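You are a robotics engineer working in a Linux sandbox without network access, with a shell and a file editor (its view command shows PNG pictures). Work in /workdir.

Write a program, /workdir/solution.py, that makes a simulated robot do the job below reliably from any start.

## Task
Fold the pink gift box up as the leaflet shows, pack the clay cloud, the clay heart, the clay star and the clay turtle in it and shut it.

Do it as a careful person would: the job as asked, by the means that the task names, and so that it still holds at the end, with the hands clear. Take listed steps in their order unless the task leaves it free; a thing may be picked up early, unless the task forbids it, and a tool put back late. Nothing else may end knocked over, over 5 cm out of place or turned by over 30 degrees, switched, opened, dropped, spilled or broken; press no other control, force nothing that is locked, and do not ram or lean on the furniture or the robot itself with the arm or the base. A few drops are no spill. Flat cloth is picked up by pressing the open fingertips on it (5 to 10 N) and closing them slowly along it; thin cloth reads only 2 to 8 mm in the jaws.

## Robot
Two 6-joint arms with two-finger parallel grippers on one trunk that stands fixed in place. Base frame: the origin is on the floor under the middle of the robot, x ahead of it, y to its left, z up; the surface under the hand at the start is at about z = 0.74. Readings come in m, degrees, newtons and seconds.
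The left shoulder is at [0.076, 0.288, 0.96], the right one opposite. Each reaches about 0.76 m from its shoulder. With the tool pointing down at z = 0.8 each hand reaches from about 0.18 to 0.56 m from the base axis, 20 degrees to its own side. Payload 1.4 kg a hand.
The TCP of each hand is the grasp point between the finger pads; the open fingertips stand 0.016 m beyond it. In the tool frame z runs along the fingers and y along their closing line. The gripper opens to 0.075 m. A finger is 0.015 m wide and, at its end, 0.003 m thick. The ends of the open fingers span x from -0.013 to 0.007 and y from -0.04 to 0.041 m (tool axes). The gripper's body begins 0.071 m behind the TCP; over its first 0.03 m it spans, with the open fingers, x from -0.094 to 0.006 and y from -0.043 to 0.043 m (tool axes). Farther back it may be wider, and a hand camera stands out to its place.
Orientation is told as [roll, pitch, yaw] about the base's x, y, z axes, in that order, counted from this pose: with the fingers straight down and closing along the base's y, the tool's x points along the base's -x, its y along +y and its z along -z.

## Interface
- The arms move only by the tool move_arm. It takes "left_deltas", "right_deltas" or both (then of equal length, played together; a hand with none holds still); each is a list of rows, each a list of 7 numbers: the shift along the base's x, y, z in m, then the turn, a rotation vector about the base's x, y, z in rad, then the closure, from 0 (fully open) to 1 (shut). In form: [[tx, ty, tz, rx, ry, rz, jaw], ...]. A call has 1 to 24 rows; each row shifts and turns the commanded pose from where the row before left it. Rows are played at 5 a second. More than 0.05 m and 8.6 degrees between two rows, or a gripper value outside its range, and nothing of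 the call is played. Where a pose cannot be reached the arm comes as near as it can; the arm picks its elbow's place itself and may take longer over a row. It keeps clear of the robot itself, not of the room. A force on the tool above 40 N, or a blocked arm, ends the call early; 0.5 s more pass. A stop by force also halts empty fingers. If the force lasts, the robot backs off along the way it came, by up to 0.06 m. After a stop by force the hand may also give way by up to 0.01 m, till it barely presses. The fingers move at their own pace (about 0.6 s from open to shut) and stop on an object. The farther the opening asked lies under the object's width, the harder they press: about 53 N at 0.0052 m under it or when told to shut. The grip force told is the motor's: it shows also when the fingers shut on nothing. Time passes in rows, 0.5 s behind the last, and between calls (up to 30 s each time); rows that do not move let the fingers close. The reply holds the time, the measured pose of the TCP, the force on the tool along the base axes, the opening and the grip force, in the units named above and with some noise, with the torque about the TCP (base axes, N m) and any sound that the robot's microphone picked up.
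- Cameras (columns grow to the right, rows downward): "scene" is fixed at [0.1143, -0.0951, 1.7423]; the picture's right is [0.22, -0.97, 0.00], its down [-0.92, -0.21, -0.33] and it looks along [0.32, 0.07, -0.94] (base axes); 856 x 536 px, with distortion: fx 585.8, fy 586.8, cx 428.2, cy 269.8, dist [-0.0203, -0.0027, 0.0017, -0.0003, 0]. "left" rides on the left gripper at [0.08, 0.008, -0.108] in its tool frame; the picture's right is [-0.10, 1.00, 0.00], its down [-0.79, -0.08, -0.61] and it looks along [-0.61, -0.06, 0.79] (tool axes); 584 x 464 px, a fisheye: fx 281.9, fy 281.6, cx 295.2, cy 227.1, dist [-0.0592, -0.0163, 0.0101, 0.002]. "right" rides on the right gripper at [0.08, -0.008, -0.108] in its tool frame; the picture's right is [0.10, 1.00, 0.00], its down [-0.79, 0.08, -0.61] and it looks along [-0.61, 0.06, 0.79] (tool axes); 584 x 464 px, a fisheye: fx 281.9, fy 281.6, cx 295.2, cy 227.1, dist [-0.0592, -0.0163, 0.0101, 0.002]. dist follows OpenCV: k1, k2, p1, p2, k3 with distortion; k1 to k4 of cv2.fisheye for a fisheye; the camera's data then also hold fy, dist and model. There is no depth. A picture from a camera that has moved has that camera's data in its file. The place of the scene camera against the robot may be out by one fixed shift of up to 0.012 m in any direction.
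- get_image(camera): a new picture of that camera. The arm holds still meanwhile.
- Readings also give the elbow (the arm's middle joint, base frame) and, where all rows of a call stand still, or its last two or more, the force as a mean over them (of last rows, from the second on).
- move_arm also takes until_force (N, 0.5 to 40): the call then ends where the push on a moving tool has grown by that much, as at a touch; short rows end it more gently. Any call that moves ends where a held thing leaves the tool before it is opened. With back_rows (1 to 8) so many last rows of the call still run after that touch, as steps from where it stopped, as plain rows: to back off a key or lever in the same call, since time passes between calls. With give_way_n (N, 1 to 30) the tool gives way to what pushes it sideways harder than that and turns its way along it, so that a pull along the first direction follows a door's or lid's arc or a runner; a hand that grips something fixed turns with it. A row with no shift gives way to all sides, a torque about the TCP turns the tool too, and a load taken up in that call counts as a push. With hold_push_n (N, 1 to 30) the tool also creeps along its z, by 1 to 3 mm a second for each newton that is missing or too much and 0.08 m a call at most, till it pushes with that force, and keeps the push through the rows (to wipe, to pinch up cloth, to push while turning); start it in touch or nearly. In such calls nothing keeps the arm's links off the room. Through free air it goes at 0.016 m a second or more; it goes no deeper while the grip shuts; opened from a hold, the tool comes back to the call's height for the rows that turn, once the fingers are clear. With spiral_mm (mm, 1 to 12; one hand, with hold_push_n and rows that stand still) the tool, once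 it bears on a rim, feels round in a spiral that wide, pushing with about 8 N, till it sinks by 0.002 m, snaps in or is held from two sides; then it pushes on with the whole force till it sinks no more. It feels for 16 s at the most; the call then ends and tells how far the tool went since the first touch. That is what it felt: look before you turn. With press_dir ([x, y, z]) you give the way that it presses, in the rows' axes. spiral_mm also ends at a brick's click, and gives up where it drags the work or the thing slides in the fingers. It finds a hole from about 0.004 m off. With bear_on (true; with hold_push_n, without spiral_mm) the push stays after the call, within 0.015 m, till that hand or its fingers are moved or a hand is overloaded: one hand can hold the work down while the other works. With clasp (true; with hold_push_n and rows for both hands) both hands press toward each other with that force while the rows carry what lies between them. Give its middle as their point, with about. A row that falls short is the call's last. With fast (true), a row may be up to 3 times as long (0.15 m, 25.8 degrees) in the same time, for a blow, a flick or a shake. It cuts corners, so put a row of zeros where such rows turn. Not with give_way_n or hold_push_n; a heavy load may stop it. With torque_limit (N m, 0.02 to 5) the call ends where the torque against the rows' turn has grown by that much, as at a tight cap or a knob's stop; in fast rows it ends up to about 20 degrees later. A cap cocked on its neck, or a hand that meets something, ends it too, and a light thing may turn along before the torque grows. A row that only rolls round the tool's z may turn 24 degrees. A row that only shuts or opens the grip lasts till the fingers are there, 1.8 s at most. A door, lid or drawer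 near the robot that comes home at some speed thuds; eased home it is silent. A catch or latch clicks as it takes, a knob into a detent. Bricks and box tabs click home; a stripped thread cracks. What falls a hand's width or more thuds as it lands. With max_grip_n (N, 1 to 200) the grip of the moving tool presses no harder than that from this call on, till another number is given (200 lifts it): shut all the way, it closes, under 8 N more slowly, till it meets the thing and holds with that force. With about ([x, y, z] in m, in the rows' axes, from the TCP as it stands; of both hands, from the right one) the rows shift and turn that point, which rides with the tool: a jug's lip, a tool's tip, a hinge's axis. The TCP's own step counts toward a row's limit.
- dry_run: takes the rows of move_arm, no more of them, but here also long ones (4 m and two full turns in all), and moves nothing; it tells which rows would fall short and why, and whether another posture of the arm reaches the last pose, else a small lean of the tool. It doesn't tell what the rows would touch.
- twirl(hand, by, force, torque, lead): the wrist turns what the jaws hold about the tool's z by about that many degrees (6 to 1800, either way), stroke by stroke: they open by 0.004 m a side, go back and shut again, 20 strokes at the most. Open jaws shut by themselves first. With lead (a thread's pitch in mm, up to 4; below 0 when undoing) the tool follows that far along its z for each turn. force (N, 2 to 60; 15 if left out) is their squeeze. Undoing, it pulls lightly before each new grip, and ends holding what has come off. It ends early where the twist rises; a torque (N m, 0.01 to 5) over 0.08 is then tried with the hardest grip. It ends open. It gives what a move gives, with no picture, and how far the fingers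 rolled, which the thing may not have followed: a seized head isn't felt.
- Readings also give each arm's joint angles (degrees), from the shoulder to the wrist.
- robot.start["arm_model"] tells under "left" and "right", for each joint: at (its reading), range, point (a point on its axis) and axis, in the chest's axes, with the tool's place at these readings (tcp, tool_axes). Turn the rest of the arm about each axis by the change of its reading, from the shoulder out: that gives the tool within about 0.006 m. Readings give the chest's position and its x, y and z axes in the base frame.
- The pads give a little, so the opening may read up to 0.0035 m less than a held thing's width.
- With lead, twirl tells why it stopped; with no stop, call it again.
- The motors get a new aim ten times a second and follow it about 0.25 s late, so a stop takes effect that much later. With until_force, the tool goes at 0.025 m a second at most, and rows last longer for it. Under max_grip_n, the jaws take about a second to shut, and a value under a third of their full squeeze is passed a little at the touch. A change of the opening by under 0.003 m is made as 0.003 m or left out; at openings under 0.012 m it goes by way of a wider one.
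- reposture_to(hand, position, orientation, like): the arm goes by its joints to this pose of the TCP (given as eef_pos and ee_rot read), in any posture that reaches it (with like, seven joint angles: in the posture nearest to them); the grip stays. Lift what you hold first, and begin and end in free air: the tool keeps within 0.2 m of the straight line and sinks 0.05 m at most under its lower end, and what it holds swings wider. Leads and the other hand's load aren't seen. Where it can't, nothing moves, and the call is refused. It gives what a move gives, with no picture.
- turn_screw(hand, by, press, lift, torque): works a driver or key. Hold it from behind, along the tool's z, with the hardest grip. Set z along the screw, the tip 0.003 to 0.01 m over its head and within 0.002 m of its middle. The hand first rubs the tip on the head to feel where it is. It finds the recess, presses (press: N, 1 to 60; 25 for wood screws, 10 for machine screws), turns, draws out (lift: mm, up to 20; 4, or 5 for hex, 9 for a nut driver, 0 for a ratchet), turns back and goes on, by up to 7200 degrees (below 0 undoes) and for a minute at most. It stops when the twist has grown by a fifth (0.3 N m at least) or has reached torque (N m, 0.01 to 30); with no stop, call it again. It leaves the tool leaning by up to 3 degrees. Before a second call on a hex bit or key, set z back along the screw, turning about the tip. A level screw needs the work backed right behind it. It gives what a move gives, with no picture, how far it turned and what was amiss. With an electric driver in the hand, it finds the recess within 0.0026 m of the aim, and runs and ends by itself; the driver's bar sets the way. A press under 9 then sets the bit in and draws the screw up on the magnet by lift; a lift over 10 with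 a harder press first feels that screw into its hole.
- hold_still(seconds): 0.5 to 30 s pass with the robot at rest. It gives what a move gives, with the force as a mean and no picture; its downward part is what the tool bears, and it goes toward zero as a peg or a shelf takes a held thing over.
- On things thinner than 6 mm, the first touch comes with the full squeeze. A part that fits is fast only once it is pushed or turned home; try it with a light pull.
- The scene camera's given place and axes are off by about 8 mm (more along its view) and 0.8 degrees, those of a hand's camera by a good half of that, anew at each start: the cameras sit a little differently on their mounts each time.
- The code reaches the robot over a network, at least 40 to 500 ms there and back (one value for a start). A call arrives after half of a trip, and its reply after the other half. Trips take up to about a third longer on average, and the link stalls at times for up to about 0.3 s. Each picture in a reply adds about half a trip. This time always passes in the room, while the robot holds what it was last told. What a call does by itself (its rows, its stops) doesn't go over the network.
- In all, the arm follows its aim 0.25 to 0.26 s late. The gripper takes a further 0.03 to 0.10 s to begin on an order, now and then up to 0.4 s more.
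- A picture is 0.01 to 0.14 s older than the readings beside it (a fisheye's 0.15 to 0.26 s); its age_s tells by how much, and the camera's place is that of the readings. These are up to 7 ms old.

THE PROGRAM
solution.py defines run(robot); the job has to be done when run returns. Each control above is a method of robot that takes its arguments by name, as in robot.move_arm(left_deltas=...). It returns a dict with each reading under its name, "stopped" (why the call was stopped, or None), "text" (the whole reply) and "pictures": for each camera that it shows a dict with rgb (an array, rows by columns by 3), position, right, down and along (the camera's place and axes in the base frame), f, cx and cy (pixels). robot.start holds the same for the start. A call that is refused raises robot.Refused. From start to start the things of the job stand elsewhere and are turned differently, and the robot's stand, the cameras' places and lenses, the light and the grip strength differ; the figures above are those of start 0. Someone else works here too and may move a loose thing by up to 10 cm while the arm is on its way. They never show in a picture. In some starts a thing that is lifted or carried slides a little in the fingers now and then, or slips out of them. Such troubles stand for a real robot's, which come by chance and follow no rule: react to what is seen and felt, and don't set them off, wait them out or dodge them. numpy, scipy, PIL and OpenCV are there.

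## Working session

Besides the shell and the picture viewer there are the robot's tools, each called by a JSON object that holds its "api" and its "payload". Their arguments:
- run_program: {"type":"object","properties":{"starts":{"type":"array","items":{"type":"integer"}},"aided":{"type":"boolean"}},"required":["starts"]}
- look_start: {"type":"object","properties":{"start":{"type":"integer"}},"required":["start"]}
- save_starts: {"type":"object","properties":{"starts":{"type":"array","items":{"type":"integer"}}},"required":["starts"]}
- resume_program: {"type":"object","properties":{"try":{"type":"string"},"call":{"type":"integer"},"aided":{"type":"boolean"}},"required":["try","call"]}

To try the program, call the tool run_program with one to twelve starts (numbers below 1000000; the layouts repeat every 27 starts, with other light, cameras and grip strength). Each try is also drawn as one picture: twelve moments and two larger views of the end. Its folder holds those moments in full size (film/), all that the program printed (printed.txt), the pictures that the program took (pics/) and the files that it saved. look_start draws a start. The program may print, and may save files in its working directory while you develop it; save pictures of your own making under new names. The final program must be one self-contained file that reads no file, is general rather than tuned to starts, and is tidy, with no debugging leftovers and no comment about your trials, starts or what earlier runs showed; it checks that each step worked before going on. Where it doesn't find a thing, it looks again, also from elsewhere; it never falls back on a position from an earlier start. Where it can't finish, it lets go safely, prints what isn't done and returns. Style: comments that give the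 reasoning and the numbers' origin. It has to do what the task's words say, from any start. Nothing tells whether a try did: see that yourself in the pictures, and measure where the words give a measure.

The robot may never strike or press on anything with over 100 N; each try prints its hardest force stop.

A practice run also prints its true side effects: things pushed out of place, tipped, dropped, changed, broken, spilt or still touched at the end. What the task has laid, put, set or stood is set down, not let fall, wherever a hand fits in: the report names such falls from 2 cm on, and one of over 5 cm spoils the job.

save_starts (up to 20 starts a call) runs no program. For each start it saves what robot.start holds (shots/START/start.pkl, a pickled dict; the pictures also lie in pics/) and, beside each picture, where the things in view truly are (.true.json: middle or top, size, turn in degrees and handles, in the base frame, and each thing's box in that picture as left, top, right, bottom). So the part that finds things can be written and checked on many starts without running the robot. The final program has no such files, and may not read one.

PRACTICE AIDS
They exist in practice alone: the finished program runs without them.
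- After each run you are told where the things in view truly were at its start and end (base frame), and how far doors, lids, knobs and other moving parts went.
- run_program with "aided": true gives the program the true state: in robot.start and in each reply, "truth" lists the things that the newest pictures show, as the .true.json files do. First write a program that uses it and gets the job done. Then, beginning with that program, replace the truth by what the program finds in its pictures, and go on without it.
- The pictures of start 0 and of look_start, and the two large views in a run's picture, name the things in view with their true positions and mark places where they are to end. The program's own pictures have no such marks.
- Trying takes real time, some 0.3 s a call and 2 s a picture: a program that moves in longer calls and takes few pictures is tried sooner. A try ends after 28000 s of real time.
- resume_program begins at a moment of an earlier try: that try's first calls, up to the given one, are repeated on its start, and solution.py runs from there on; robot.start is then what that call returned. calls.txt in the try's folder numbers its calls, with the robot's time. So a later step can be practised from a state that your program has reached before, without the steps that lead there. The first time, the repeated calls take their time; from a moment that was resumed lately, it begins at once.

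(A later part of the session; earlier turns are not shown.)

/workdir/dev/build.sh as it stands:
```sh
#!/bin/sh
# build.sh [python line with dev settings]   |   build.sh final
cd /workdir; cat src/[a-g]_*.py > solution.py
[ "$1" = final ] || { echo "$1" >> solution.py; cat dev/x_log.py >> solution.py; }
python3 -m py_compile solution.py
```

```bash
cd /workdir; rm -rf /tmp/src_070; cp -r src /tmp/src_070; dev/build.sh "PEEK=False; STOP=lambda s,r,name: len(TROUBLES)>=9 or r.clock>2300"; cat dev/x_log.py; cat dev/rl.py
```

```text
# ---- development logging ----
import pickle, builtins, os, traceback, time
np.set_printoptions(suppress=True,linewidth=200,precision=3)
GUARD=globals().get('GUARD',True); LOG=globals().get('LOG','log.txt'); STOP=globals().get('STOP',None); RESUME=globals().get('RESUME',None); SAVE=globals().get('SAVE','')
def log(*a): builtins.print(*a,file=open(LOG,'a'))
def print(*a):
    log(*a)
    if LOG=='log.txt': builtins.print(' '.join(map(str,a))[:130])
TRUE_={'front wall':'front','wall top':'rim','inner wall':'inner','back wall':'back','lid flap':'flap','left lid wing':'left wing','right lid wing':'right wing'}
def short(k): return ''.join(w[0] for w in k.split()) if ' ' in k else k
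def parse(T):
    out={'angles':{},'figs':{}}
    for t in T or ():
        n=t['name']
        if n=='pink gift box': out['place']=np.array([*t['centre'][:2],(t['yaw']+270)%360-180]); out['tilt']=t['tilt']
        elif n.startswith('clay'): out['figs'][n[5:]]=np.array(t['centre']); out.setdefault('yaws',{})[n[5:]]=(t['yaw'],t.get('tilt'))
        elif 'now' in t: out['angles'][TRUE_.get(n[14:],n[14:])]=t['now']
    return out
class Counted:
    def __init__(s,robot,n=0): s.r=robot; s.n=n; s.start=robot.start; s.Refused=robot.Refused; s.clock=0; s.truth=None; s.moves=[]; s.job=None
    def __getattr__(s,k):
        def f(**kw):
            s.n+=1; r=getattr(s.r,k)(**kw); s.clock=r.get('clock',s.clock)
            if k=='get_image': s.truth=r.get('truth'); s.pic={a:b for a,b in r['pictures'][kw['camera']].items() if a!='rgb' or SAVE}
            elif k!='dry_run':
                ex={a:b for a,b in r.items() if not a.startswith(('left_','right_','chest','left joints','right joints')) and a not in('text','clock','truth','pictures','stops so far') and not a.startswith(('stopped in','head pan','hardest press')) and b}
                if ex: log('   !!',s.n,str(ex)[:300])
                fr=[f.name for f in traceback.extract_stack()[:-1] if f.name not in('play','move','work','run','<lambda>','f','<module>')][-3:]
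                s.moves.append(dict(n=s.n,clock=s.clock,by=fr,r={a:b for a,b in r.items() if a.startswith(('left_','right_'))},card=s.job.card and (s.job.card.frame,s.job.card.angles),aim={a.name:(a.aim.tool,a.force,a.point,a.wanted_opening,a.offsets) for a in s.job.arms}))
            return r
        return f
LOOKS=[]
_picture=Sight.picture
def picture(s,arm,pic=None):
    p=_picture(s,arm,pic); r=s.robot; p.truth=parse(r.truth)
    p.entry=dict(n=r.n,cam=arm.name if arm else 'scene',pic=r.pic,truth=p.truth,arms={a.name:(a.joints,a.goal,a.offsets,a.mount,a.opening,a.wanted_opening) for a in s.arms}); LOOKS.append(p.entry); return p
Sight.picture=picture
def errors(s,T):
    d=flat_place(s.card.frame)-T.get('place',flat_place(s.card.frame)); d[2]=(d[2]+180)%360-180
    return d,{k:s.card.angles[k]-v for k,v in T['angles'].items()}
_fit=Sight.fit_all; FITS=[]
def fit(s,*a): FITS.append(_fit(s,*a)); return FITS[-1]
Sight.fit_all=fit
_study=Sight.study
def study(s,ps,*a):
    p=ps[0]; p.entry['prior']=(s.state.copy(),s.covariance.copy()); p.entry['held']=bool(s.holder); p.entry['with']=[q.entry['n'] for q in ps]; FITS.clear(); ok=_study(s,ps,*a); T=dict(angles={})
    for q in ps[::-1]: T['angles'].update(q.truth['angles']); T.update({k:v for k,v in q.truth.items() if k!='angles'})
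    d,da=errors(s,T); p.entry['post']=s.state.copy(); f=max(FITS,key=lambda f:f.score)
    log('   look',s.robot.n,''.join(q.entry['cam'][0] for q in ps),'BAD' if not ok else 'ok' if f.good else 'fair','%d/%d'%(f.right,f.wrong),*(['x%d'%len(FITS)] if len(FITS)>1 else []),(d*[1e3,1e3,1]).round().astype(int),*(['tilt',T['tilt']] if T.get('tilt',0)>1 else []),' '.join('%s=%.0f%+.0f'%(short(k),T['angles'][k],v) for k,v in da.items() if abs(v)>4.5))
    return ok
Sight.study=study
_choose=Worker.choose
def choose(s,*a,**k):
    t=time.time(); p=_choose(s,*a,**k); w,h=p.way,p.helper
    log('   plan',getattr(w,'name',''),w.arm.name,flat_place(p.frame).round(2),'score %.2f'%p.score,h and (h.wall,round(h.cost,2)),'%.1fs'%(time.time()-t)); return p
Worker.choose=choose
_allows=Worker.robot_allows
def allows(s,*a):
    ok=_allows(s,*a)
    if not ok: log('   refused by dry run')
    return ok
Worker.robot_allows=allows
def peek(s,arm,tag):
    s.robot.get_image(camera=arm.name if arm else 'scene'); T=parse(s.robot.truth); LOOKS.append(dict(n=s.robot.n,cam=arm.name if arm else 'scene',pic=s.robot.pic,truth=T,arms={a.name:(a.joints,a.goal,a.offsets,a.mount,a.opening,a.wanted_opening) for a in s.arms}))
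    d,da=errors(s,T); log('   peek',s.robot.n,tag,(d*[1e3,1e3,1]).round().astype(int),'tilt',T.get('tilt'),' '.join('%s=%.0f'%(short(k),v) for k,v in sorted(T['angles'].items()) if abs(v)>3))
if globals().get('PEEK'):
    def wrap(cls,name,when):
        f=getattr(cls,name)
        def g(s,*a,**k):
            if name=='wait':
                f(s,*a,**k)
                if a[0]>=DWELL: peek(s,s.holder and s.other(s.holder.arm) if 'crease' in [x.name for x in traceback.extract_stack()] else s.holder and s.holder.arm,'dwell')
                return
            peek(s,a[0],name); return f(s,*a,**k)
        setattr(cls,name,g)
    wrap(Worker,'clamp',0); wrap(Rig,'wait',1)
if globals().get('STEERPEEK'):
    _steer=Rig.steer
    def steer(s,arm,*a,**k):
        f=_steer(s,arm,*a,**k); peek(s,arm,'steer'); return f
    Rig.steer=steer
    _loosely=Rig.loosely
    def loosely(s,arm,*a,**k):
        _loosely(s,arm,*a,**k)
        if traceback.extract_stack()[-2].name=='lock': peek(s,arm,'squeeze op %.1f g %.1f'%(arm.opening*1e3,arm.grip))
    Rig.loosely=loosely
    _off=Worker.lift_off
    def off(s,arm,*more):
        if traceback.extract_stack()[-2].name in('lock','shut'): peek(s,arm,'off')
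        _off(s,arm,*more)
    Worker.lift_off=off
    _leave=Worker.open_and_leave
    def leave(s,arm):
        if 'front' in [x.name for x in traceback.extract_stack()]: peek(s,arm,'leave')
        _leave(s,arm)
    Worker.open_and_leave=leave
if globals().get('MOVEPEEK'):
    _move=Rig.move
    def move(s,paths,*a,**k):
        _move(s,paths,*a,**k); st=[x.name for x in traceback.extract_stack()[-3:-1]]
        if st[1] in MOVEPEEK or st[1]=='loosely' and st[0] in MOVEPEEK: peek(s,None,'move')
    Rig.move=move
_check=Packer.check_figure
def check(s,arm,name):
    T=parse(s.robot.truth); line=traceback.extract_stack()[-2].lineno; first=getattr(s,'lastcheck',1e9)>=line; s.lastcheck=line
    if first and name in T['figs']:
        y=np.degrees(np.arctan2(*arm.tool[1::-1,1])); s.graspline='   grasp %d %s %s rel %.0f lean %.0f tilt %s at %s tipz %.1f op'%(s.robot.n,name,arm.name,(y-T['yaws'][name][0])%180,np.degrees(np.arccos(-arm.tool[2,2])),T['yaws'][name][1],(apply(inverse(arm.tool),T['figs'][name])*1e3).round(1),(apply(arm.tool,TIP)[2]-TABLE)*1e3)
    elif first: s.graspline='   grasp ?'
    log(s.graspline if first else '      then','%.1f g %.0f'%(arm.opening*1e3,arm.grip)); _check(arm,name)
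Packer.check_figure=check
_rebase=Arm.rebase
def rebase(s):
    miss=gap(s.chain.forward(s.goal)[0],s.reading)
    if norm(miss*[1,1,1,.2,.2,.2])>.008: log('   rebase',JOB.robot.n,s.name,(miss[:3]*1e3).round(),np.degrees(miss[3:]).round(1))
    _rebase(s)
Arm.rebase=rebase
_withdraw=Job.withdraw; TROUBLES=[]
def withdraw(s):
    e=sys.exc_info()
    if e[2]: TROUBLES.append(1); log('   at',s.robot.n,[(f.name,f.lineno) for f in traceback.extract_tb(e[2])[1:]])
    _withdraw(s)
Job.withdraw=withdraw
import sys
_next=Job.next_step
def dump(s): pickle.dump(dict(looks=LOOKS,moves=s.robot.moves),open(SAVE+'log.pkl','wb'))
def next_step(s):
    step=_next(s); r=s.robot; T=parse(r.truth)
    if s.card:
        log('  state',flat_place(s.card.frame).round(3),' '.join('%s=%.0f'%(short(k),a) for k,a in s.card.angles.items() if abs(a)>3))
        if step and ('aside' in step[0] or 'pack' in step[0] or 'first' in step[0]):
            for e in LOOKS: T['figs'].update(e['truth']['figs'])
            log('  figs',' '.join('%s %s%s'%(k,(f.place[:2]*1e3).round().astype(int),((f.place-T['figs'].get(k,f.place))[:2]*1e3).round().astype(int)) for k,f in s.figures.items()))
        if len(LOOKS)==13 and not RESUME: log('  survey',(errors(s,LOOKS[0]['truth'])[0]*[1e3,1e3,1]).round(),'leaflet',s.leaflet and (np.array([s.leaflet[1][0],[s.leaflet[1][0,0],s.leaflet[1][1,1]]])@s.leaflet[0]).ravel().round(2),'left_end %.2f'%s.left_end,[np.degrees(a.offsets).round(1).tolist() for a in s.arms])
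    log('STEP',r.n,'t=%.0f'%r.clock,step and step[0]); dump(s)
    s.robot=None; pickle.dump(s,open(SAVE+'job%d.pkl'%r.n,'wb')) if not SAVE else None; s.robot=r
    if STOP and step and STOP(s,r,step[0]): print('DEV STOP before',step[0]); raise SystemExit_
    return step
Job.next_step=next_step
class Loader(pickle.Unpickler):
    def find_class(s,m,n): return globals()[n] if n in('Job','Arm','Chain','Card','Figure','Way','Stance') else super().find_class(m,n)
def _reduce(s):
    return dict.fromkeys,([],),None
class Saver(pickle.Pickler):
    def persistent_id(s,o): return o.__name__ if isinstance(o,type) and o.__name__ in('Job','Arm','Chain','Card','Figure','Way','Stance') else None
Loader.persistent_load=lambda s,n: globals()[n]
_dump=pickle.dump
class pickle_:
    load=staticmethod(lambda f: Loader(f).load()); dump=staticmethod(lambda o,f: Saver(f).dump(o))
pickle=pickle_
_init=Job.__init__
def init(s,robot):
    global RESUME
    if isinstance(RESUME,list):
        def dist(c):
            L=[m for m in pickle.load(open('/workdir/runs/%s/log.pkl'%c[0],'rb'))['moves'] if m['n']<=c[1]][-1]
            return abs(L['clock']-robot.start['clock'])/100+sum(norm(np.subtract(L['r'][k],robot.start[k])) for k in('left_eef_pos','right_eef_pos'))*10
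        RESUME=min(RESUME,key=dist); log('resumed',RESUME)
    if RESUME:
        s.__dict__.update(pickle.load(open('/workdir/runs/%s/job%d.pkl'%RESUME,'rb')).__dict__); s.robot=Counted(robot,RESUME[1])
        s.fickle=0
        for a in s.arms if not getattr(s,'mid',None) else (): a.doubts=[1,1/2,1/3]
    else: _init(s,Counted(robot))
    s.robot.job=s; globals()['JOB']=s
Job.__init__=init
_lock=Folder.lock
def lock(s,arm,stance):
    r=s.robot; s.mid=(arm,stance); log('MID',r.n); s.robot=None
    if not SAVE: pickle.dump(s,open('job%d.pkl'%r.n,'wb'))
    s.robot=r; s.mid=None; _lock(s,arm,stance)
Folder.lock=lock
_next2=Job.next_step
def next2(s):
    if getattr(s,'mid',None): m=s.mid; return 'rolling the front over',lambda: s.lock(*m),['front','rim','inner']
    return _next2(s)
Job.next_step=next2
_run=run
class SystemExit_(Exception): pass
def run(robot):
    try: _run(robot)
    except SystemExit_: pass
    except Exception: print(traceback.format_exc()[-1200:])
    dump(JOB)
if globals().get('NOPACK'):
    _next3=Job.next_step
    def next3(s):
        if s.card and s.locked and s.card.angles['flap']>60: s.taken=set(FIGURES)
        return _next3(s)
    Job.next_step=next3
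# helpers for real-run logs
import pickle,sys,time,types,glob
for f in sorted(glob.glob('/workdir/src/[a-g]_*.py')): exec(compile(open(f).read(),f,'exec'))
np.set_printoptions(suppress=True,linewidth=200,precision=2)
class Loader(pickle.Unpickler):
    def persistent_load(s,n): return globals()[n]
def load(p): return Loader(open(p,'rb')).load()
def rundir(r): return r if r.startswith('/') else '/workdir/runs/'+r
def logs(r):
    L=load(rundir(r)+'/log.pkl'); F=sorted(glob.glob(rundir(r)+'/pics/*.png'),key=lambda p:int(p.split('/')[-1].split('_')[0]))
    for e,f in zip(L['looks'][::-1],F[::-1]): e['file']=f
    return L
def start(r): return pickle.load(open('/workdir/shots/%d/start.pkl'%(int(r.split('start' if 'start' in r else 'tw')[1])%27),'rb'))
def job(r,n=None):
    ns=sorted(int(p.split('job')[-1][:-4]) for p in glob.glob(rundir(r)+'/job*.pkl')); n=max(k for k in ns if n is None or k<=n)
    return load(rundir(r)+'/job%d.pkl'%n)
def pic(S,r,e):
    for a in S.arms: a.joints,a.goal,a.offsets,mount,a.opening,a.wanted_opening=e['arms'][a.name]
    p=dict(e['pic'])
    if 'rgb' not in p: p['rgb']=cv2.imread(e['file'])[...,::-1].copy()
    P=Picture(p,{'left':S.left,'right':S.right}.get(e['cam']),np.vstack([a.balls() for a in S.arms if a.name!=e['cam']])); P.entry=e; return P
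def draw(S,p,state=None,tag=''):
    state=S.state if state is None else state
    im=p.rgb[...,::-1].copy(); e=Edges(S.card_of(state),S.camera(p,state)[0],p)
    if len(e.panels):
        m=e.find(np.full(len(e.panels),2.5))
        for c,f,x in zip(e.centres,e.free,m): cv2.circle(im,tuple((c*16).astype(int)),18,((0,200,0) if f else (255,128,0)) if abs(x)<2.5 else (0,0,255),-1,cv2.LINE_AA,4)
    im=cv2.resize(im,(584,464)); cv2.putText(im,'%d %s'%(p.entry['n'],tag),(4,18),0,.6,(0,255,255),2); return im
def sheet(ims,path='/workdir/pics/a.jpg',cols=3,scale=1):
    ims=ims+[0*ims[0]]*(-len(ims)%cols); im=np.vstack([np.hstack(ims[i:i+cols]) for i in range(0,len(ims),cols)]); cv2.imwrite(path,cv2.resize(im,None,fx=scale,fy=scale,interpolation=cv2.INTER_AREA))
def show(r,ns,scale=.8,cols=3):
    L=logs(r); ims=[]
    for e in L['looks']:
        if e['n'] in ns:
            S=job(r,max(e['n'],60)) if not r.startswith('/') else Job(types.SimpleNamespace(start=start(r))); p=pic(S,r,e)
            for a in S.arms: a.mount=e['arms'][a.name][3]
            ims.append(draw(S,p,e.get('post',S.state)))
    sheet(ims,scale=scale,cols=cols)
def moves(r,a,b,hand):
    for m in logs(r)['moves']:
        if a<=m['n']<=b:
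            R=m['r']; T,F,pt,op,off=m['aim'][hand]; q=np.radians(R[hand+'_joint angles'] if hand+'_joint angles' in R else R[hand+'_joints'])[Chain.REAL]
            ch=Chain(start(r)['arm_model'][hand],np.array(start(r)['chest position'])); tool=pose(Rotation.from_euler('xyz',R[hand+'_ee_rot'],degrees=True).as_matrix()@TOOL_DOWN,R[hand+'_eef_pos']); tool=ch.forward(ch.solve(tool)[0]+off)[0]
            print(m['n'],'/'.join(m['by'][-2:]),'tip',((apply(tool,TIP)-[0,0,TABLE])*1e3).round(),'off',((apply(tool,TIP)-apply(T,TIP))*1e3).round(),'z',tool[:3,2],'q',np.degrees(q).round(),'F',F.round(),R[hand+'_contact_force'],'op %.1f'%(R[hand+'_opening']*1e3),'g',R[hand+'_gripper_force'])
def fingers(r,a,b,hand,truth=True):
    """both fingertips in the box's true axes (mm)"""
    L=logs(r); ch=Chain(start(r)['arm_model'][hand],np.array(start(r)['chest position']))
    for m in L['moves']:
        if a<=m['n']<=b:
            R=m['r']; T,F,pt,op,off=m['aim'][hand]; tool=pose(Rotation.from_euler('xyz',R[hand+'_ee_rot'],degrees=True).as_matrix()@TOOL_DOWN,R[hand+'_eef_pos']); tool=ch.forward(ch.solve(tool)[0]+off)[0]
            e=([e for e in L['looks'] if 'place' in e['truth']][:1]+[e for e in L['looks'] if e['n']<=m['n'] and 'place' in e['truth']])[-1]; B=inverse(place_at(*e['truth']['place']) if truth else m['card'][0]); o=R[hand+'_opening']
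            f=lambda t,o: sorted([tuple((apply(B@t,TIP+[0,s*o/2,0])*1e3).round().astype(int).tolist()) for s in (1,-1)])
            print(m['n'],m['by'][-1],*f(tool,o),'aim',*f(T,op),'F',(B[:3,:3]@F).round(1),(-B[:3,:3]@R[hand+'_contact_force']).round(1),'op %.1f'%(o*1e3),'g',R[hand+'_gripper_force'])
```

{"api": "run_program", "payload": {"starts": [84,96,102,111,85,98,106,92,94,97,100,101], "aided": true}}

```text
start 84: the program ran to its end; ended at 1606 s after 775 calls; force stops 0; side effects: none; picture: runs/070_start84/film.png
truly, at the start (base frame, m): pink gift box middle [0.416, -0.057, 0.741], turned 170.0 degrees; clay cloud middle [0.644, 0.155, 0.749], turned 78.0 degrees; pink gift box inside top [0.416, -0.059, 0.743], turned 170.0 degrees; clay heart middle [0.587, -0.27, 0.749], turned -73.0 degrees; clay star middle [0.262, -0.202, 0.749], turned -92.0 degrees; clay turtle middle [0.22, -0.063, 0.749], turned 86.0 degrees; pink gift box right front ear middle [0.334, 0.066, 0.741], turned to -0.0 degrees (shut 90.0, open 0.0); pink gift box right side middle [0.316, -0.04, 0.741], turned to -0.0 degrees (shut 90.0, open 0.0); pink gift box front wall middle [0.435, 0.048, 0.741], turned to -0.0 degrees (shut 90.0, open 0.0); pink gift box wall top middle [0.44, 0.077, 0.741], turned to -0.0 degrees (shut 90.0, open 0.0); pink gift box right back ear middle [0.298, -0.145, 0.741], turned to 0.0 degrees (shut 90.0, open 0.0); pink gift box inner wall middle [0.445, 0.105, 0.741], turned to 0.0 degrees (shut 90.0, open 0.0); pink gift box right lid wing middle [0.29, -0.251, 0.741], turned to 0.0 degrees (shut 90.0, open 0.0); pink gift box back wall middle [0.398, -0.163, 0.741], turned to -0.0 degrees (shut 90.0, open 0.0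); pink gift box lid middle [0.381, -0.264, 0.741], turned to 0.0 degrees (shut 90.0, open 0.0); pink gift box left front ear middle [0.535, 0.031, 0.741], turned to -0.0 degrees (shut 90.0, open 0.0)
truly, at the end (base frame, m): pink gift box wall top middle [0.304, -0.111, 0.793], turned to 88.2 degrees (shut 90.0, open 0.0); pink gift box front wall middle [0.303, -0.114, 0.767], turned to 89.4 degrees (shut 90.0, open 0.0); pink gift box inner wall middle [0.306, -0.108, 0.768], turned to 91.0 degrees (shut 90.0, open 0.0); pink gift box lid flap middle [0.308, -0.104, 0.771], turned to 86.9 degrees (shut 90.0, open 0.0); pink gift box left back ear middle [0.329, 0.051, 0.767], turned to 89.5 degrees (shut 90.0, open 0.0); pink gift box lid middle [0.341, -0.034, 0.792], turned to 92.8 degrees (shut 90.0, open 0.0); pink gift box right lid wing middle [0.404, -0.068, 0.772], turned to 92.1 degrees (shut 90.0, open 0.0); pink gift box right side middle [0.407, -0.074, 0.767], turned to 89.5 degrees (shut 90.0, open 0.0); pink gift box left lid wing middle [0.276, -0.006, 0.772], turned to 92.7 degrees (shut 90.0, open 0.0); pink gift box left side middle [0.27, -0.008, 0.767], turned to 90.7 degrees (shut 90.0, open 0.0); pink gift box back wall middle [0.374, 0.034, 0.767], turned to 87.5 degrees (shut 90.0, open 0.0)
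truly, parts that move: pink gift box right front ear turns from 90 (shut) to 0 (open) degrees: -0 at the start, -24 to 141 on the way, 89.6 at the end; pink gift box right side turns from 90 (shut) to 0 (open) degrees: -0 at the start, -1.1 to 146.8 on the way, 89.5 at the end; pink gift box front wall turns from 90 (shut) to 0 (open) degrees: -0 at the start, -3.6 to 90.7 on the way, 89.4 at the end; pink gift box wall top turns from 90 (shut) to 0 (open) degrees: -0 at the start, -0.1 to 97.5 on the way, 88.2 at the end; pink gift box right back ear turns from 90 (shut) to 0 (open) degrees: 0 at the start, -24.3 to 151 on the way, 89.4 at the end; pink gift box inner wall turns from 90 (shut) to 0 (open) degrees: 0 at the start, 0 to 112.2 on the way, 91 at the end; pink gift box right lid wing turns from 90 (shut) to 0 (open) degrees: 0 at the start, 0 to 156.2 on the way, 92.1 at the end; pink gift box back wall turns from 90 (shut) to 0 (open) degrees: -0 at the start, -0.1 to 90.5 on the way, 87.5 at the end
Trouble in putting the star aside: the star is not in the right hand
The box is folded, packed and shut.

start 96: the program ran to its end; ended at 1323 s after 580 calls; force stops 0; side effects: none; picture: runs/070_start96/film.png
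truly, at the start (base frame, m): pink gift box middle [0.391, -0.077, 0.741], turned -80.0 degrees; clay cloud middle [0.441, 0.287, 0.749], turned 59.0 degrees; pink gift box inside top [0.393, -0.077, 0.743], turned -80.0 degrees; clay heart middle [0.538, 0.203, 0.749], turned -160.0 degrees; clay star middle [0.724, -0.168, 0.749], turned -41.0 degrees; clay turtle middle [0.531, -0.236, 0.749], turned -69.0 degrees; pink gift box left side middle [0.373, 0.024, 0.741], turned to -0.0 degrees (shut 90.0, open 0.0); pink gift box left front ear middle [0.268, 0.005, 0.741], turned to -0.0 degrees (shut 90.0, open 0.0); pink gift box front wall middle [0.286, -0.096, 0.741], turned to -0.0 degrees (shut 90.0, open 0.0); pink gift box right front ear middle [0.304, -0.196, 0.741], turned to -0.0 degrees (shut 90.0, open 0.0); pink gift box wall top middle [0.257, -0.101, 0.741], turned to -0.0 degrees (shut 90.0, open 0.0); pink gift box inner wall middle [0.229, -0.106, 0.741], turned to 0.0 degrees (shut 90.0, open 0.0); pink gift box left back ear middle [0.478, 0.042, 0.741], turned to 0.0 degrees (shut 90.0, open 0.0); pink gift box right side middle [0.409, -0.177, 0.741], turned to -0.0 degrees (shut 90.0, open 0.0); pink gift box back wall middle [0.497, -0.058, 0.741], turned to -0.0 degrees (shut 90.0, open 0.0); pink gift box right back ear middle [0.514, -0.158, 0.741], turned to 0.0 degrees (shut 90.0, open 0.0)
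truly, at the end (base frame, m): pink gift box middle [0.316, -0.051, 0.741], turned -46.0 degrees; clay cloud middle [0.441, 0.287, 0.749], turned 59.0 degrees; pink gift box inside top [0.318, -0.049, 0.743], turned -46.0 degrees; clay star middle [0.422, 0.405, 0.749], turned -43.0 degrees; pink gift box right front ear middle [0.298, -0.185, 0.767], turned to -13.3 degrees (shut 90.0, open 0.0); pink gift box inner wall middle [0.198, -0.165, 0.745], turned to 0.8 degrees (shut 90.0, open 0.0); pink gift box wall top middle [0.218, -0.145, 0.743], turned to 0.6 degrees (shut 90.0, open 0.0); pink gift box front wall middle [0.239, -0.125, 0.742], turned to 1.7 degrees (shut 90.0, open 0.0); pink gift box left lid wing middle [0.405, 0.163, 0.754], turned to 1.3 degrees (shut 90.0, open 0.0); pink gift box left back ear middle [0.329, 0.09, 0.762], turned to 0.1 degrees (shut 90.0, open 0.0); pink gift box right side middle [0.37, -0.106, 0.767], turned to 87.7 degrees (shut 90.0, open 0.0); pink gift box left front ear middle [0.209, -0.058, 0.779], turned to 81.6 degrees (shut 90.0, open 0.0); pink gift box left side middle [0.252, 0.016, 0.762], turned to 51.7 degrees (shut 90.0, open 0.0); pink gift box lid middle [0.467, 0.094, 0.753], turned to -2.2 degrees (shut 90.0, open 0.0); pink gift box lid flap middle [0.536, 0.162, 0.761], turned to 0.9 degrees (shut 90.0, open 0.0); pink gift box back wall middle [0.393, 0.024, 0.744], turned to 6.5 degrees (shut 90.0, open 0.0)
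truly, parts that move: pink gift box left side turns from 90 (shut) to 0 (open) degrees: -0 at the start, -0 to 146.7 on the way, 51.7 at the end; pink gift box left front ear turns from 90 (shut) to 0 (open) degrees: -0 at the start, -27.9 to 141.7 on the way, 81.6 at the end; pink gift box front wall turns from 90 (shut) to 0 (open) degrees: -0 at the start, -5.1 to 4 on the way, 1.7 at the end; pink gift box right front ear turns from 90 (shut) to 0 (open) degrees: -0 at the start, -28.8 to -0 on the way, -13.3 at the end; pink gift box wall top turns from 90 (shut) to 0 (open) degrees: -0 at the start, -0 to 1.4 on the way, 0.6 at the end; pink gift box inner wall turns from 90 (shut) to 0 (open) degrees: 0 at the start, 0 to 1.2 on the way, 0.8 at the end; pink gift box left back ear turns from 90 (shut) to 0 (open) degrees: 0 at the start, -27.9 to 0.3 on the way, 0.1 at the end; pink gift box right side turns from 90 (shut) to 0 (open) degrees: -0 at the start, -0.3 to 148.7 on the way, 87.7 at the end
Trouble in folding 4 ears: stopped in row 8 (right hand): the held thing left the tool; the commanded pose is now the measured one
Trouble in folding 4 ears: stopped in row 7 (right hand): the held thing left the tool; the commanded pose is now the measured one
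Trouble in folding 4 ears: stopped in row 5 (right hand): the held thing left the tool; the commanded pose is now the measured one
Trouble in folding 4 ears: stopped in row 17 (right hand): the held thing left the tool; the commanded pose is now the measured on
Trouble in folding 3 ears: stopped in row 7 (left hand): the held thing left the tool; the commanded pose is now the measured one
Trouble in folding 3 ears: stopped in row 6 (left hand): the held thing left the tool; the commanded pose is now the measured one
Trouble in folding 3 ears: stopped in row 16 (left hand): the held thing left the tool; the commanded pose is now the measured one
Trouble in raising the left side: the left hand cannot reach that far
Trouble in raising the left side: the left hand cannot reach that far
DEV STOP before raising the left side

start 102: the program ran to its end; ended at 1473 s after 724 calls; force stops 0; side effects: none; picture: runs/070_start102/film.png
truly, at the start (base frame, m): pink gift box middle [0.367, -0.116, 0.741], turned -82.0 degrees; clay cloud middle [0.311, 0.134, 0.749], turned 121.0 degrees; pink gift box inside top [0.369, -0.116, 0.743], turned -82.0 degrees; clay heart middle [0.462, 0.165, 0.749], turned -142.0 degrees; clay star middle [0.402, -0.269, 0.749], turned -61.0 degrees; clay turtle middle [0.553, -0.316, 0.749], turned 120.0 degrees; pink gift box left side middle [0.353, -0.015, 0.741], turned to -0.0 degrees (shut 90.0, open 0.0); pink gift box left front ear middle [0.247, -0.029, 0.741], turned to -0.0 degrees (shut 90.0, open 0.0); pink gift box left back ear middle [0.459, 0.0, 0.741], turned to 0.0 degrees (shut 90.0, open 0.0); pink gift box right front ear middle [0.274, -0.231, 0.741], turned to -0.0 degrees (shut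 90.0, open 0.0); pink gift box right side middle [0.381, -0.217, 0.741], turned to -0.0 degrees (shut 90.0, open 0.0); pink gift box front wall middle [0.261, -0.13, 0.741], turned to -0.0 degrees (shut 90.0, open 0.0); pink gift box wall top middle [0.232, -0.134, 0.741], turned to -0.0 degrees (shut 90.0, open 0.0); pink gift box inner wall middle [0.204, -0.138, 0.741], turned to 0.0 degrees (shut 90.0, open 0.0); pink gift box back wall middle [0.473, -0.101, 0.741], turned to -0.0 degrees (shut 90.0, open 0.0); pink gift box right back ear middle [0.487, -0.202, 0.741], turned to 0.0 degrees (shut 90.0, open 0.0)
truly, at the end (base frame, m): pink gift box wall top middle [0.394, -0.124, 0.793], turned to 85.2 degrees (shut 90.0, open 0.0); pink gift box front wall middle [0.394, -0.128, 0.767], turned to 89.5 degrees (shut 90.0, open 0.0); pink gift box inner wall middle [0.394, -0.121, 0.768], turned to 94.0 degrees (shut 90.0, open 0.0); pink gift box lid flap middle [0.394, -0.116, 0.772], turned to 87.3 degrees (shut 90.0, open 0.0); pink gift box left side middle [0.321, -0.042, 0.767], turned to 89.6 degrees (shut 90.0, open 0.0); pink gift box left lid wing middle [0.326, -0.039, 0.773], turned to 91.6 degrees (shut 90.0, open 0.0); pink gift box lid middle [0.398, -0.039, 0.793], turned to 92.3 degrees (shut 90.0, open 0.0); pink gift box left back ear middle [0.353, 0.035, 0.767], turned to 89.4 degrees (shut 90.0, open 0.0); pink gift box right side middle [0.474, -0.049, 0.767], turned to 90.0 degrees (shut 90.0, open 0.0); pink gift box back wall middle [0.401, 0.037, 0.767], turned to 87.5 degrees (shut 90.0, open 0.0); box leaflet middle [0.641, 0.277, 0.873], turned -97.0 degrees
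truly, parts that move: pink gift box left side turns from 90 (shut) to 0 (open) degrees: -0 at the start, -0 to 148.5 on the way, 89.6 at the end; pink gift box left front ear turns from 90 (shut) to 0 (open) degrees: -0 at the start, -27.8 to 141.9 on the way, 89.6 at the end; pink gift box left back ear turns from 90 (shut) to 0 (open) degrees: 0 at the start, -28.1 to 146.2 on the way, 89.4 at the end; pink gift box right front ear turns from 90 (shut) to 0 (open) degrees: -0 at the start, -21.2 to 141.8 on the way, 89.6 at the end; pink gift box right side turns from 90 (shut) to 0 (open) degrees: -0 at the start, -0 to 145.9 on the way, 90 at the end; pink gift box front wall turns from 90 (shut) to 0 (open) degrees: -0 at the start, -4.3 to 91.1 on the way, 89.5 at the end; pink gift box wall top turns from 90 (shut) to 0 (open) degrees: -0 at the start, -0 to 97.1 on the way, 85.2 at the end; pink gift box inner wall turns from 90 (shut) to 0 (open) degrees: 0 at the start, -0.2 to 110.4 on the way, 94 at the end
Trouble in putting the star aside: stopped in row 3 (right hand): the held thing left the tool; the commanded pose is now the meas
Trouble in packing the turtle: stopped in row 3 (left hand): the held thing left the tool; the commanded pose is now the measured 
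The box is folded, packed and shut.

start 111: the program ran to its end; ended at 1679 s after 807 calls; force stops 1, the hardest at 40 N; side effects: none; picture: runs/070_start111/film.png
truly, at the start (base frame, m): pink gift box middle [0.416, -0.057, 0.741], turned 170.0 degrees; clay cloud middle [0.644, 0.155, 0.749], turned 78.0 degrees; pink gift box inside top [0.416, -0.059, 0.743], turned 170.0 degrees; clay heart middle [0.587, -0.27, 0.749], turned -73.0 degrees; clay star middle [0.262, -0.202, 0.749], turned -92.0 degrees; clay turtle middle [0.22, -0.063, 0.749], turned 86.0 degrees; pink gift box right front ear middle [0.334, 0.066, 0.741], turned to -0.0 degrees (shut 90.0, open 0.0); pink gift box right lid wing middle [0.29, -0.251, 0.741], turned to 0.0 degrees (shut 90.0, open 0.0); pink gift box right side middle [0.316, -0.04, 0.741], turned to -0.0 degrees (shut 90.0, open 0.0); pink gift box lid middle [0.381, -0.264, 0.741], turned to 0.0 degrees (shut 90.0, open 0.0); pink gift box right back ear middle [0.298, -0.145, 0.741], turned to 0.0 degrees (shut 90.0, open 0.0); pink gift box back wall middle [0.398, -0.163, 0.741], turned to -0.0 degrees (shut 90.0, open 0.0); pink gift box lid flap middle [0.364, -0.359, 0.741], turned to 0.0 degrees (shut 90.0, open 0.0); pink gift box front wall middle [0.435, 0.048, 0.741], turned to -0.0 degrees (shut 90.0, open 0.0); pink gift box wall top middle [0.44, 0.077, 0.741], turned to -0.0 degrees (shut 90.0, open 0.0); pink gift box inner wall middle [0.445, 0.105, 0.741], turned to 0.0 degrees (shut 90.0, open 0.0)
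truly, at the end (base frame, m): pink gift box wall top middle [0.409, -0.11, 0.793], turned to 88.8 degrees (shut 90.0, open 0.0); pink gift box front wall middle [0.408, -0.113, 0.767], turned to 89.4 degrees (shut 90.0, open 0.0); pink gift box inner wall middle [0.41, -0.106, 0.767], turned to 90.4 degrees (shut 90.0, open 0.0); pink gift box lid flap middle [0.412, -0.102, 0.769], turned to 86.4 degrees (shut 90.0, open 0.0); pink gift box left back ear middle [0.408, 0.054, 0.767], turned to 89.5 degrees (shut 90.0, open 0.0); pink gift box left side middle [0.358, -0.013, 0.767], turned to 90.6 degrees (shut 90.0, open 0.0); pink gift box left lid wing middle [0.364, -0.011, 0.772], turned to 91.7 degrees (shut 90.0, open 0.0); pink gift box lid middle [0.434, -0.028, 0.791], turned to 93.3 degrees (shut 90.0, open 0.0); pink gift box back wall middle [0.455, 0.045, 0.767], turned to 87.6 degrees (shut 90.0, open 0.0); pink gift box right lid wing middle [0.501, -0.051, 0.772], turned to 92.4 degrees (shut 90.0, open 0.0); pink gift box right side middle [0.505, -0.056, 0.767], turned to 89.6 degrees (shut 90.0, open 0.0)
truly, parts that move: pink gift box right front ear turns from 90 (shut) to 0 (open) degrees: -0 at the start, -27.8 to 141.6 on the way, 89.6 at the end; pink gift box right lid wing turns from 90 (shut) to 0 (open) degrees: 0 at the start, -0.2 to 157.2 on the way, 92.4 at the end; pink gift box right side turns from 90 (shut) to 0 (open) degrees: -0 at the start, -0.3 to 148.3 on the way, 89.6 at the end; pink gift box lid turns from 90 (shut) to 0 (open) degrees: 0 at the start, -2.8 to 93.3 on the way, 93.3 at the end; pink gift box right back ear turns from 90 (shut) to 0 (open) degrees: 0 at the start, -27.8 to 151.5 on the way, 89.4 at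 the end; pink gift box back wall turns from 90 (shut) to 0 (open) degrees: -0 at the start, -0 to 90.5 on the way, 87.6 at the end; pink gift box lid flap turns from 90 (shut) to 0 (open) degrees: 0 at the start, -18.7 to 125.3 on the way, 86.4 at the end; pink gift box front wall turns from 90 (shut) to 0 (open) degrees: -0 at the start, -3.9 to 90.7 on the way, 89.4 at the end
Trouble in putting the star aside: the star is not in the right hand
Trouble in putting the star aside: stopped in row 1 (right hand): the force on the tool passed its limit at 40 N (the readings are
The box is folded, packed and shut.

start 85: the program ran to its end; ended at 1656 s after 730 calls; force stops 0; side effects: none; picture: runs/070_start85/film.png
truly, at the start (base frame, m): pink gift box middle [0.302, 0.079, 0.741], turned -102.0 degrees; clay cloud middle [0.352, 0.308, 0.749], turned -136.0 degrees; pink gift box inside top [0.303, 0.079, 0.743], turned -102.0 degrees; clay heart middle [0.331, 0.42, 0.749], turned -89.0 degrees; clay star middle [0.572, -0.137, 0.749], turned 153.0 degrees; clay turtle middle [0.294, -0.099, 0.749], turned -35.0 degrees; pink gift box right side middle [0.281, -0.021, 0.741], turned to -0.0 degrees (shut 90.0, open 0.0); pink gift box left side middle [0.322, 0.179, 0.741], turned to -0.0 degrees (shut 90.0, open 0.0); pink gift box left back ear middle [0.427, 0.158, 0.741], turned to 0.0 degrees (shut 90.0, open 0.0); pink gift box right front ear middle [0.176, 0.001, 0.741], turned to -0.0 degrees (shut 90.0, open 0.0); box leaflet middle [0.595, 0.403, 0.873], turned -106.0 degrees; pink gift box right back ear middle [0.386, -0.042, 0.741], turned to 0.0 degrees (shut 90.0, open 0.0); pink gift box left front ear middle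 [0.217, 0.201, 0.741], turned to -0.0 degrees (shut 90.0, open 0.0); pink gift box front wall middle [0.197, 0.101, 0.741], turned to -0.0 degrees (shut 90.0, open 0.0); pink gift box back wall middle [0.407, 0.058, 0.741], turned to -0.0 degrees (shut 90.0, open 0.0); pink gift box wall top middle [0.168, 0.107, 0.741], turned to -0.0 degrees (shut 90.0, open 0.0)
truly, at the end (base frame, m): pink gift box back wall middle [0.374, -0.126, 0.767], turned to 88.8 degrees (shut 90.0, open 0.0); pink gift box right lid wing middle [0.311, -0.041, 0.769], turned to 92.2 degrees (shut 90.0, open 0.0); pink gift box right side middle [0.306, -0.036, 0.767], turned to 89.6 degrees (shut 90.0, open 0.0); pink gift box lid middle [0.382, -0.05, 0.789], turned to 93.6 degrees (shut 90.0, open 0.0); pink gift box wall top middle [0.391, 0.034, 0.793], turned to 87.1 degrees (shut 90.0, open 0.0); pink gift box front wall middle [0.391, 0.037, 0.767], turned to 89.4 degrees (shut 90.0, open 0.0); box leaflet middle [0.595, 0.403, 0.873], turned -106.0 degrees; pink gift box inner wall middle [0.39, 0.03, 0.768], turned to 92.1 degrees (shut 90.0, open 0.0); pink gift box left side middle [0.458, -0.052, 0.767], turned to 90.8 degrees (shut 90.0, open 0.0)
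truly, parts that move: pink gift box right side turns from 90 (shut) to 0 (open) degrees: -0 at the start, -3 to 149.4 on the way, 89.6 at the end; pink gift box left side turns from 90 (shut) to 0 (open) degrees: -0 at the start, -0 to 148.6 on the way, 90.8 at the end; pink gift box left back ear turns from 90 (shut) to 0 (open) degrees: 0 at the start, -28.4 to 151 on the way, 89.6 at the end; pink gift box right front ear turns from 90 (shut) to 0 (open) degrees: -0 at the start, -31.5 to 142 on the way, 89.6 at the end; pink gift box right back ear turns from 90 (shut) to 0 (open) degrees: 0 at the start, -37 to 152.2 on the way, 89.5 at the end; pink gift box left front ear turns from 90 (shut) to 0 (open) degrees: -0 at the start, -28 to 142.2 on the way, 89.6 at the end; pink gift box front wall turns from 90 (shut) to 0 (open) degrees: -0 at the start, -5.9 to 90.7 on the way, 89.4 at the end; pink gift box back wall turns from 90 (shut) to 0 (open) degrees: -0 at the start, -0 to 90.5 on the way, 88.8 at the end
Trouble in putting the star aside: stopped in row 10 (right hand): the held thing left the tool; the commanded pose is now the mea
Trouble in packing the heart: no way to carry the heart
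Trouble in packing the heart: no way to carry the heart
The box is folded, packed and shut.

start 98: the program ran to its end; ended at 1421 s after 651 calls; force stops 0; side effects: none; picture: runs/070_start98/film.png
truly, at the start (base frame, m): pink gift box middle [0.313, -0.11, 0.741], turned -106.0 degrees; clay cloud middle [0.481, 0.097, 0.749], turned -7.0 degrees; pink gift box inside top [0.315, -0.11, 0.743], turned -106.0 degrees; clay heart middle [0.399, 0.048, 0.749], turned -7.0 degrees; clay star middle [0.595, -0.299, 0.749], turned 74.0 degrees; clay turtle middle [0.248, -0.301, 0.749], turned -80.0 degrees; pink gift box right back ear middle [0.388, -0.237, 0.741], turned to 0.0 degrees (shut 90.0, open 0.0); pink gift box right side middle [0.285, -0.208, 0.741], turned to -0.0 degrees (shut 90.0, open 0.0); pink gift box left front ear middle [0.238, 0.018, 0.741], turned to -0.0 degrees (shut 90.0, open 0.0); pink gift box left side middle [0.341, -0.012, 0.741], turned to -0.0 degrees (shut 90.0, open 0.0); pink gift box right lid wing middle [0.492, -0.257, 0.741], turned to 0.0 degrees (shut 90.0, open 0.0); pink gift box back wall middle [0.416, -0.139, 0.741], turned to -0.0 degrees (shut 90.0, open 0.0); pink gift box front wall middle [0.21, -0.08, 0.741], turned to -0.0 degrees (shut 90.0, open 0.0); pink gift box wall top middle [0.182, -0.072, 0.741], turned to -0.0 degrees (shut 90.0, open 0.0); pink gift box inner wall middle [0.155, -0.064, 0.741], turned to 0.0 degrees (shut 90.0, open 0.0); pink gift box right front ear middle [0.182, -0.178, 0.741], turned to -0.0 degrees (shut 90.0, open 0.0)
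truly, at the end (base frame, m): pink gift box wall top middle [0.366, -0.167, 0.793], turned to 89.0 degrees (shut 90.0, open 0.0); pink gift box front wall middle [0.365, -0.17, 0.767], turned to 89.4 degrees (shut 90.0, open 0.0); pink gift box lid flap middle [0.369, -0.159, 0.772], turned to 87.5 degrees (shut 90.0, open 0.0); pink gift box inner wall middle [0.367, -0.164, 0.767], turned to 90.2 degrees (shut 90.0, open 0.0); pink gift box lid middle [0.396, -0.087, 0.793], turned to 92.1 degrees (shut 90.0, open 0.0); pink gift box left lid wing middle [0.328, -0.065, 0.773], turned to 92.4 degrees (shut 90.0, open 0.0); pink gift box left side middle [0.321, -0.067, 0.767], turned to 89.5 degrees (shut 90.0, open 0.0); pink gift box right side middle [0.465, -0.12, 0.767], turned to 89.5 degrees (shut 90.0, open 0.0); pink gift box left back ear middle [0.376, -0.003, 0.767], turned to 89.4 degrees (shut 90.0, open 0.0); pink gift box back wall middle [0.422, -0.016, 0.767], turned to 87.5 degrees (shut 90.0, open 0.0)
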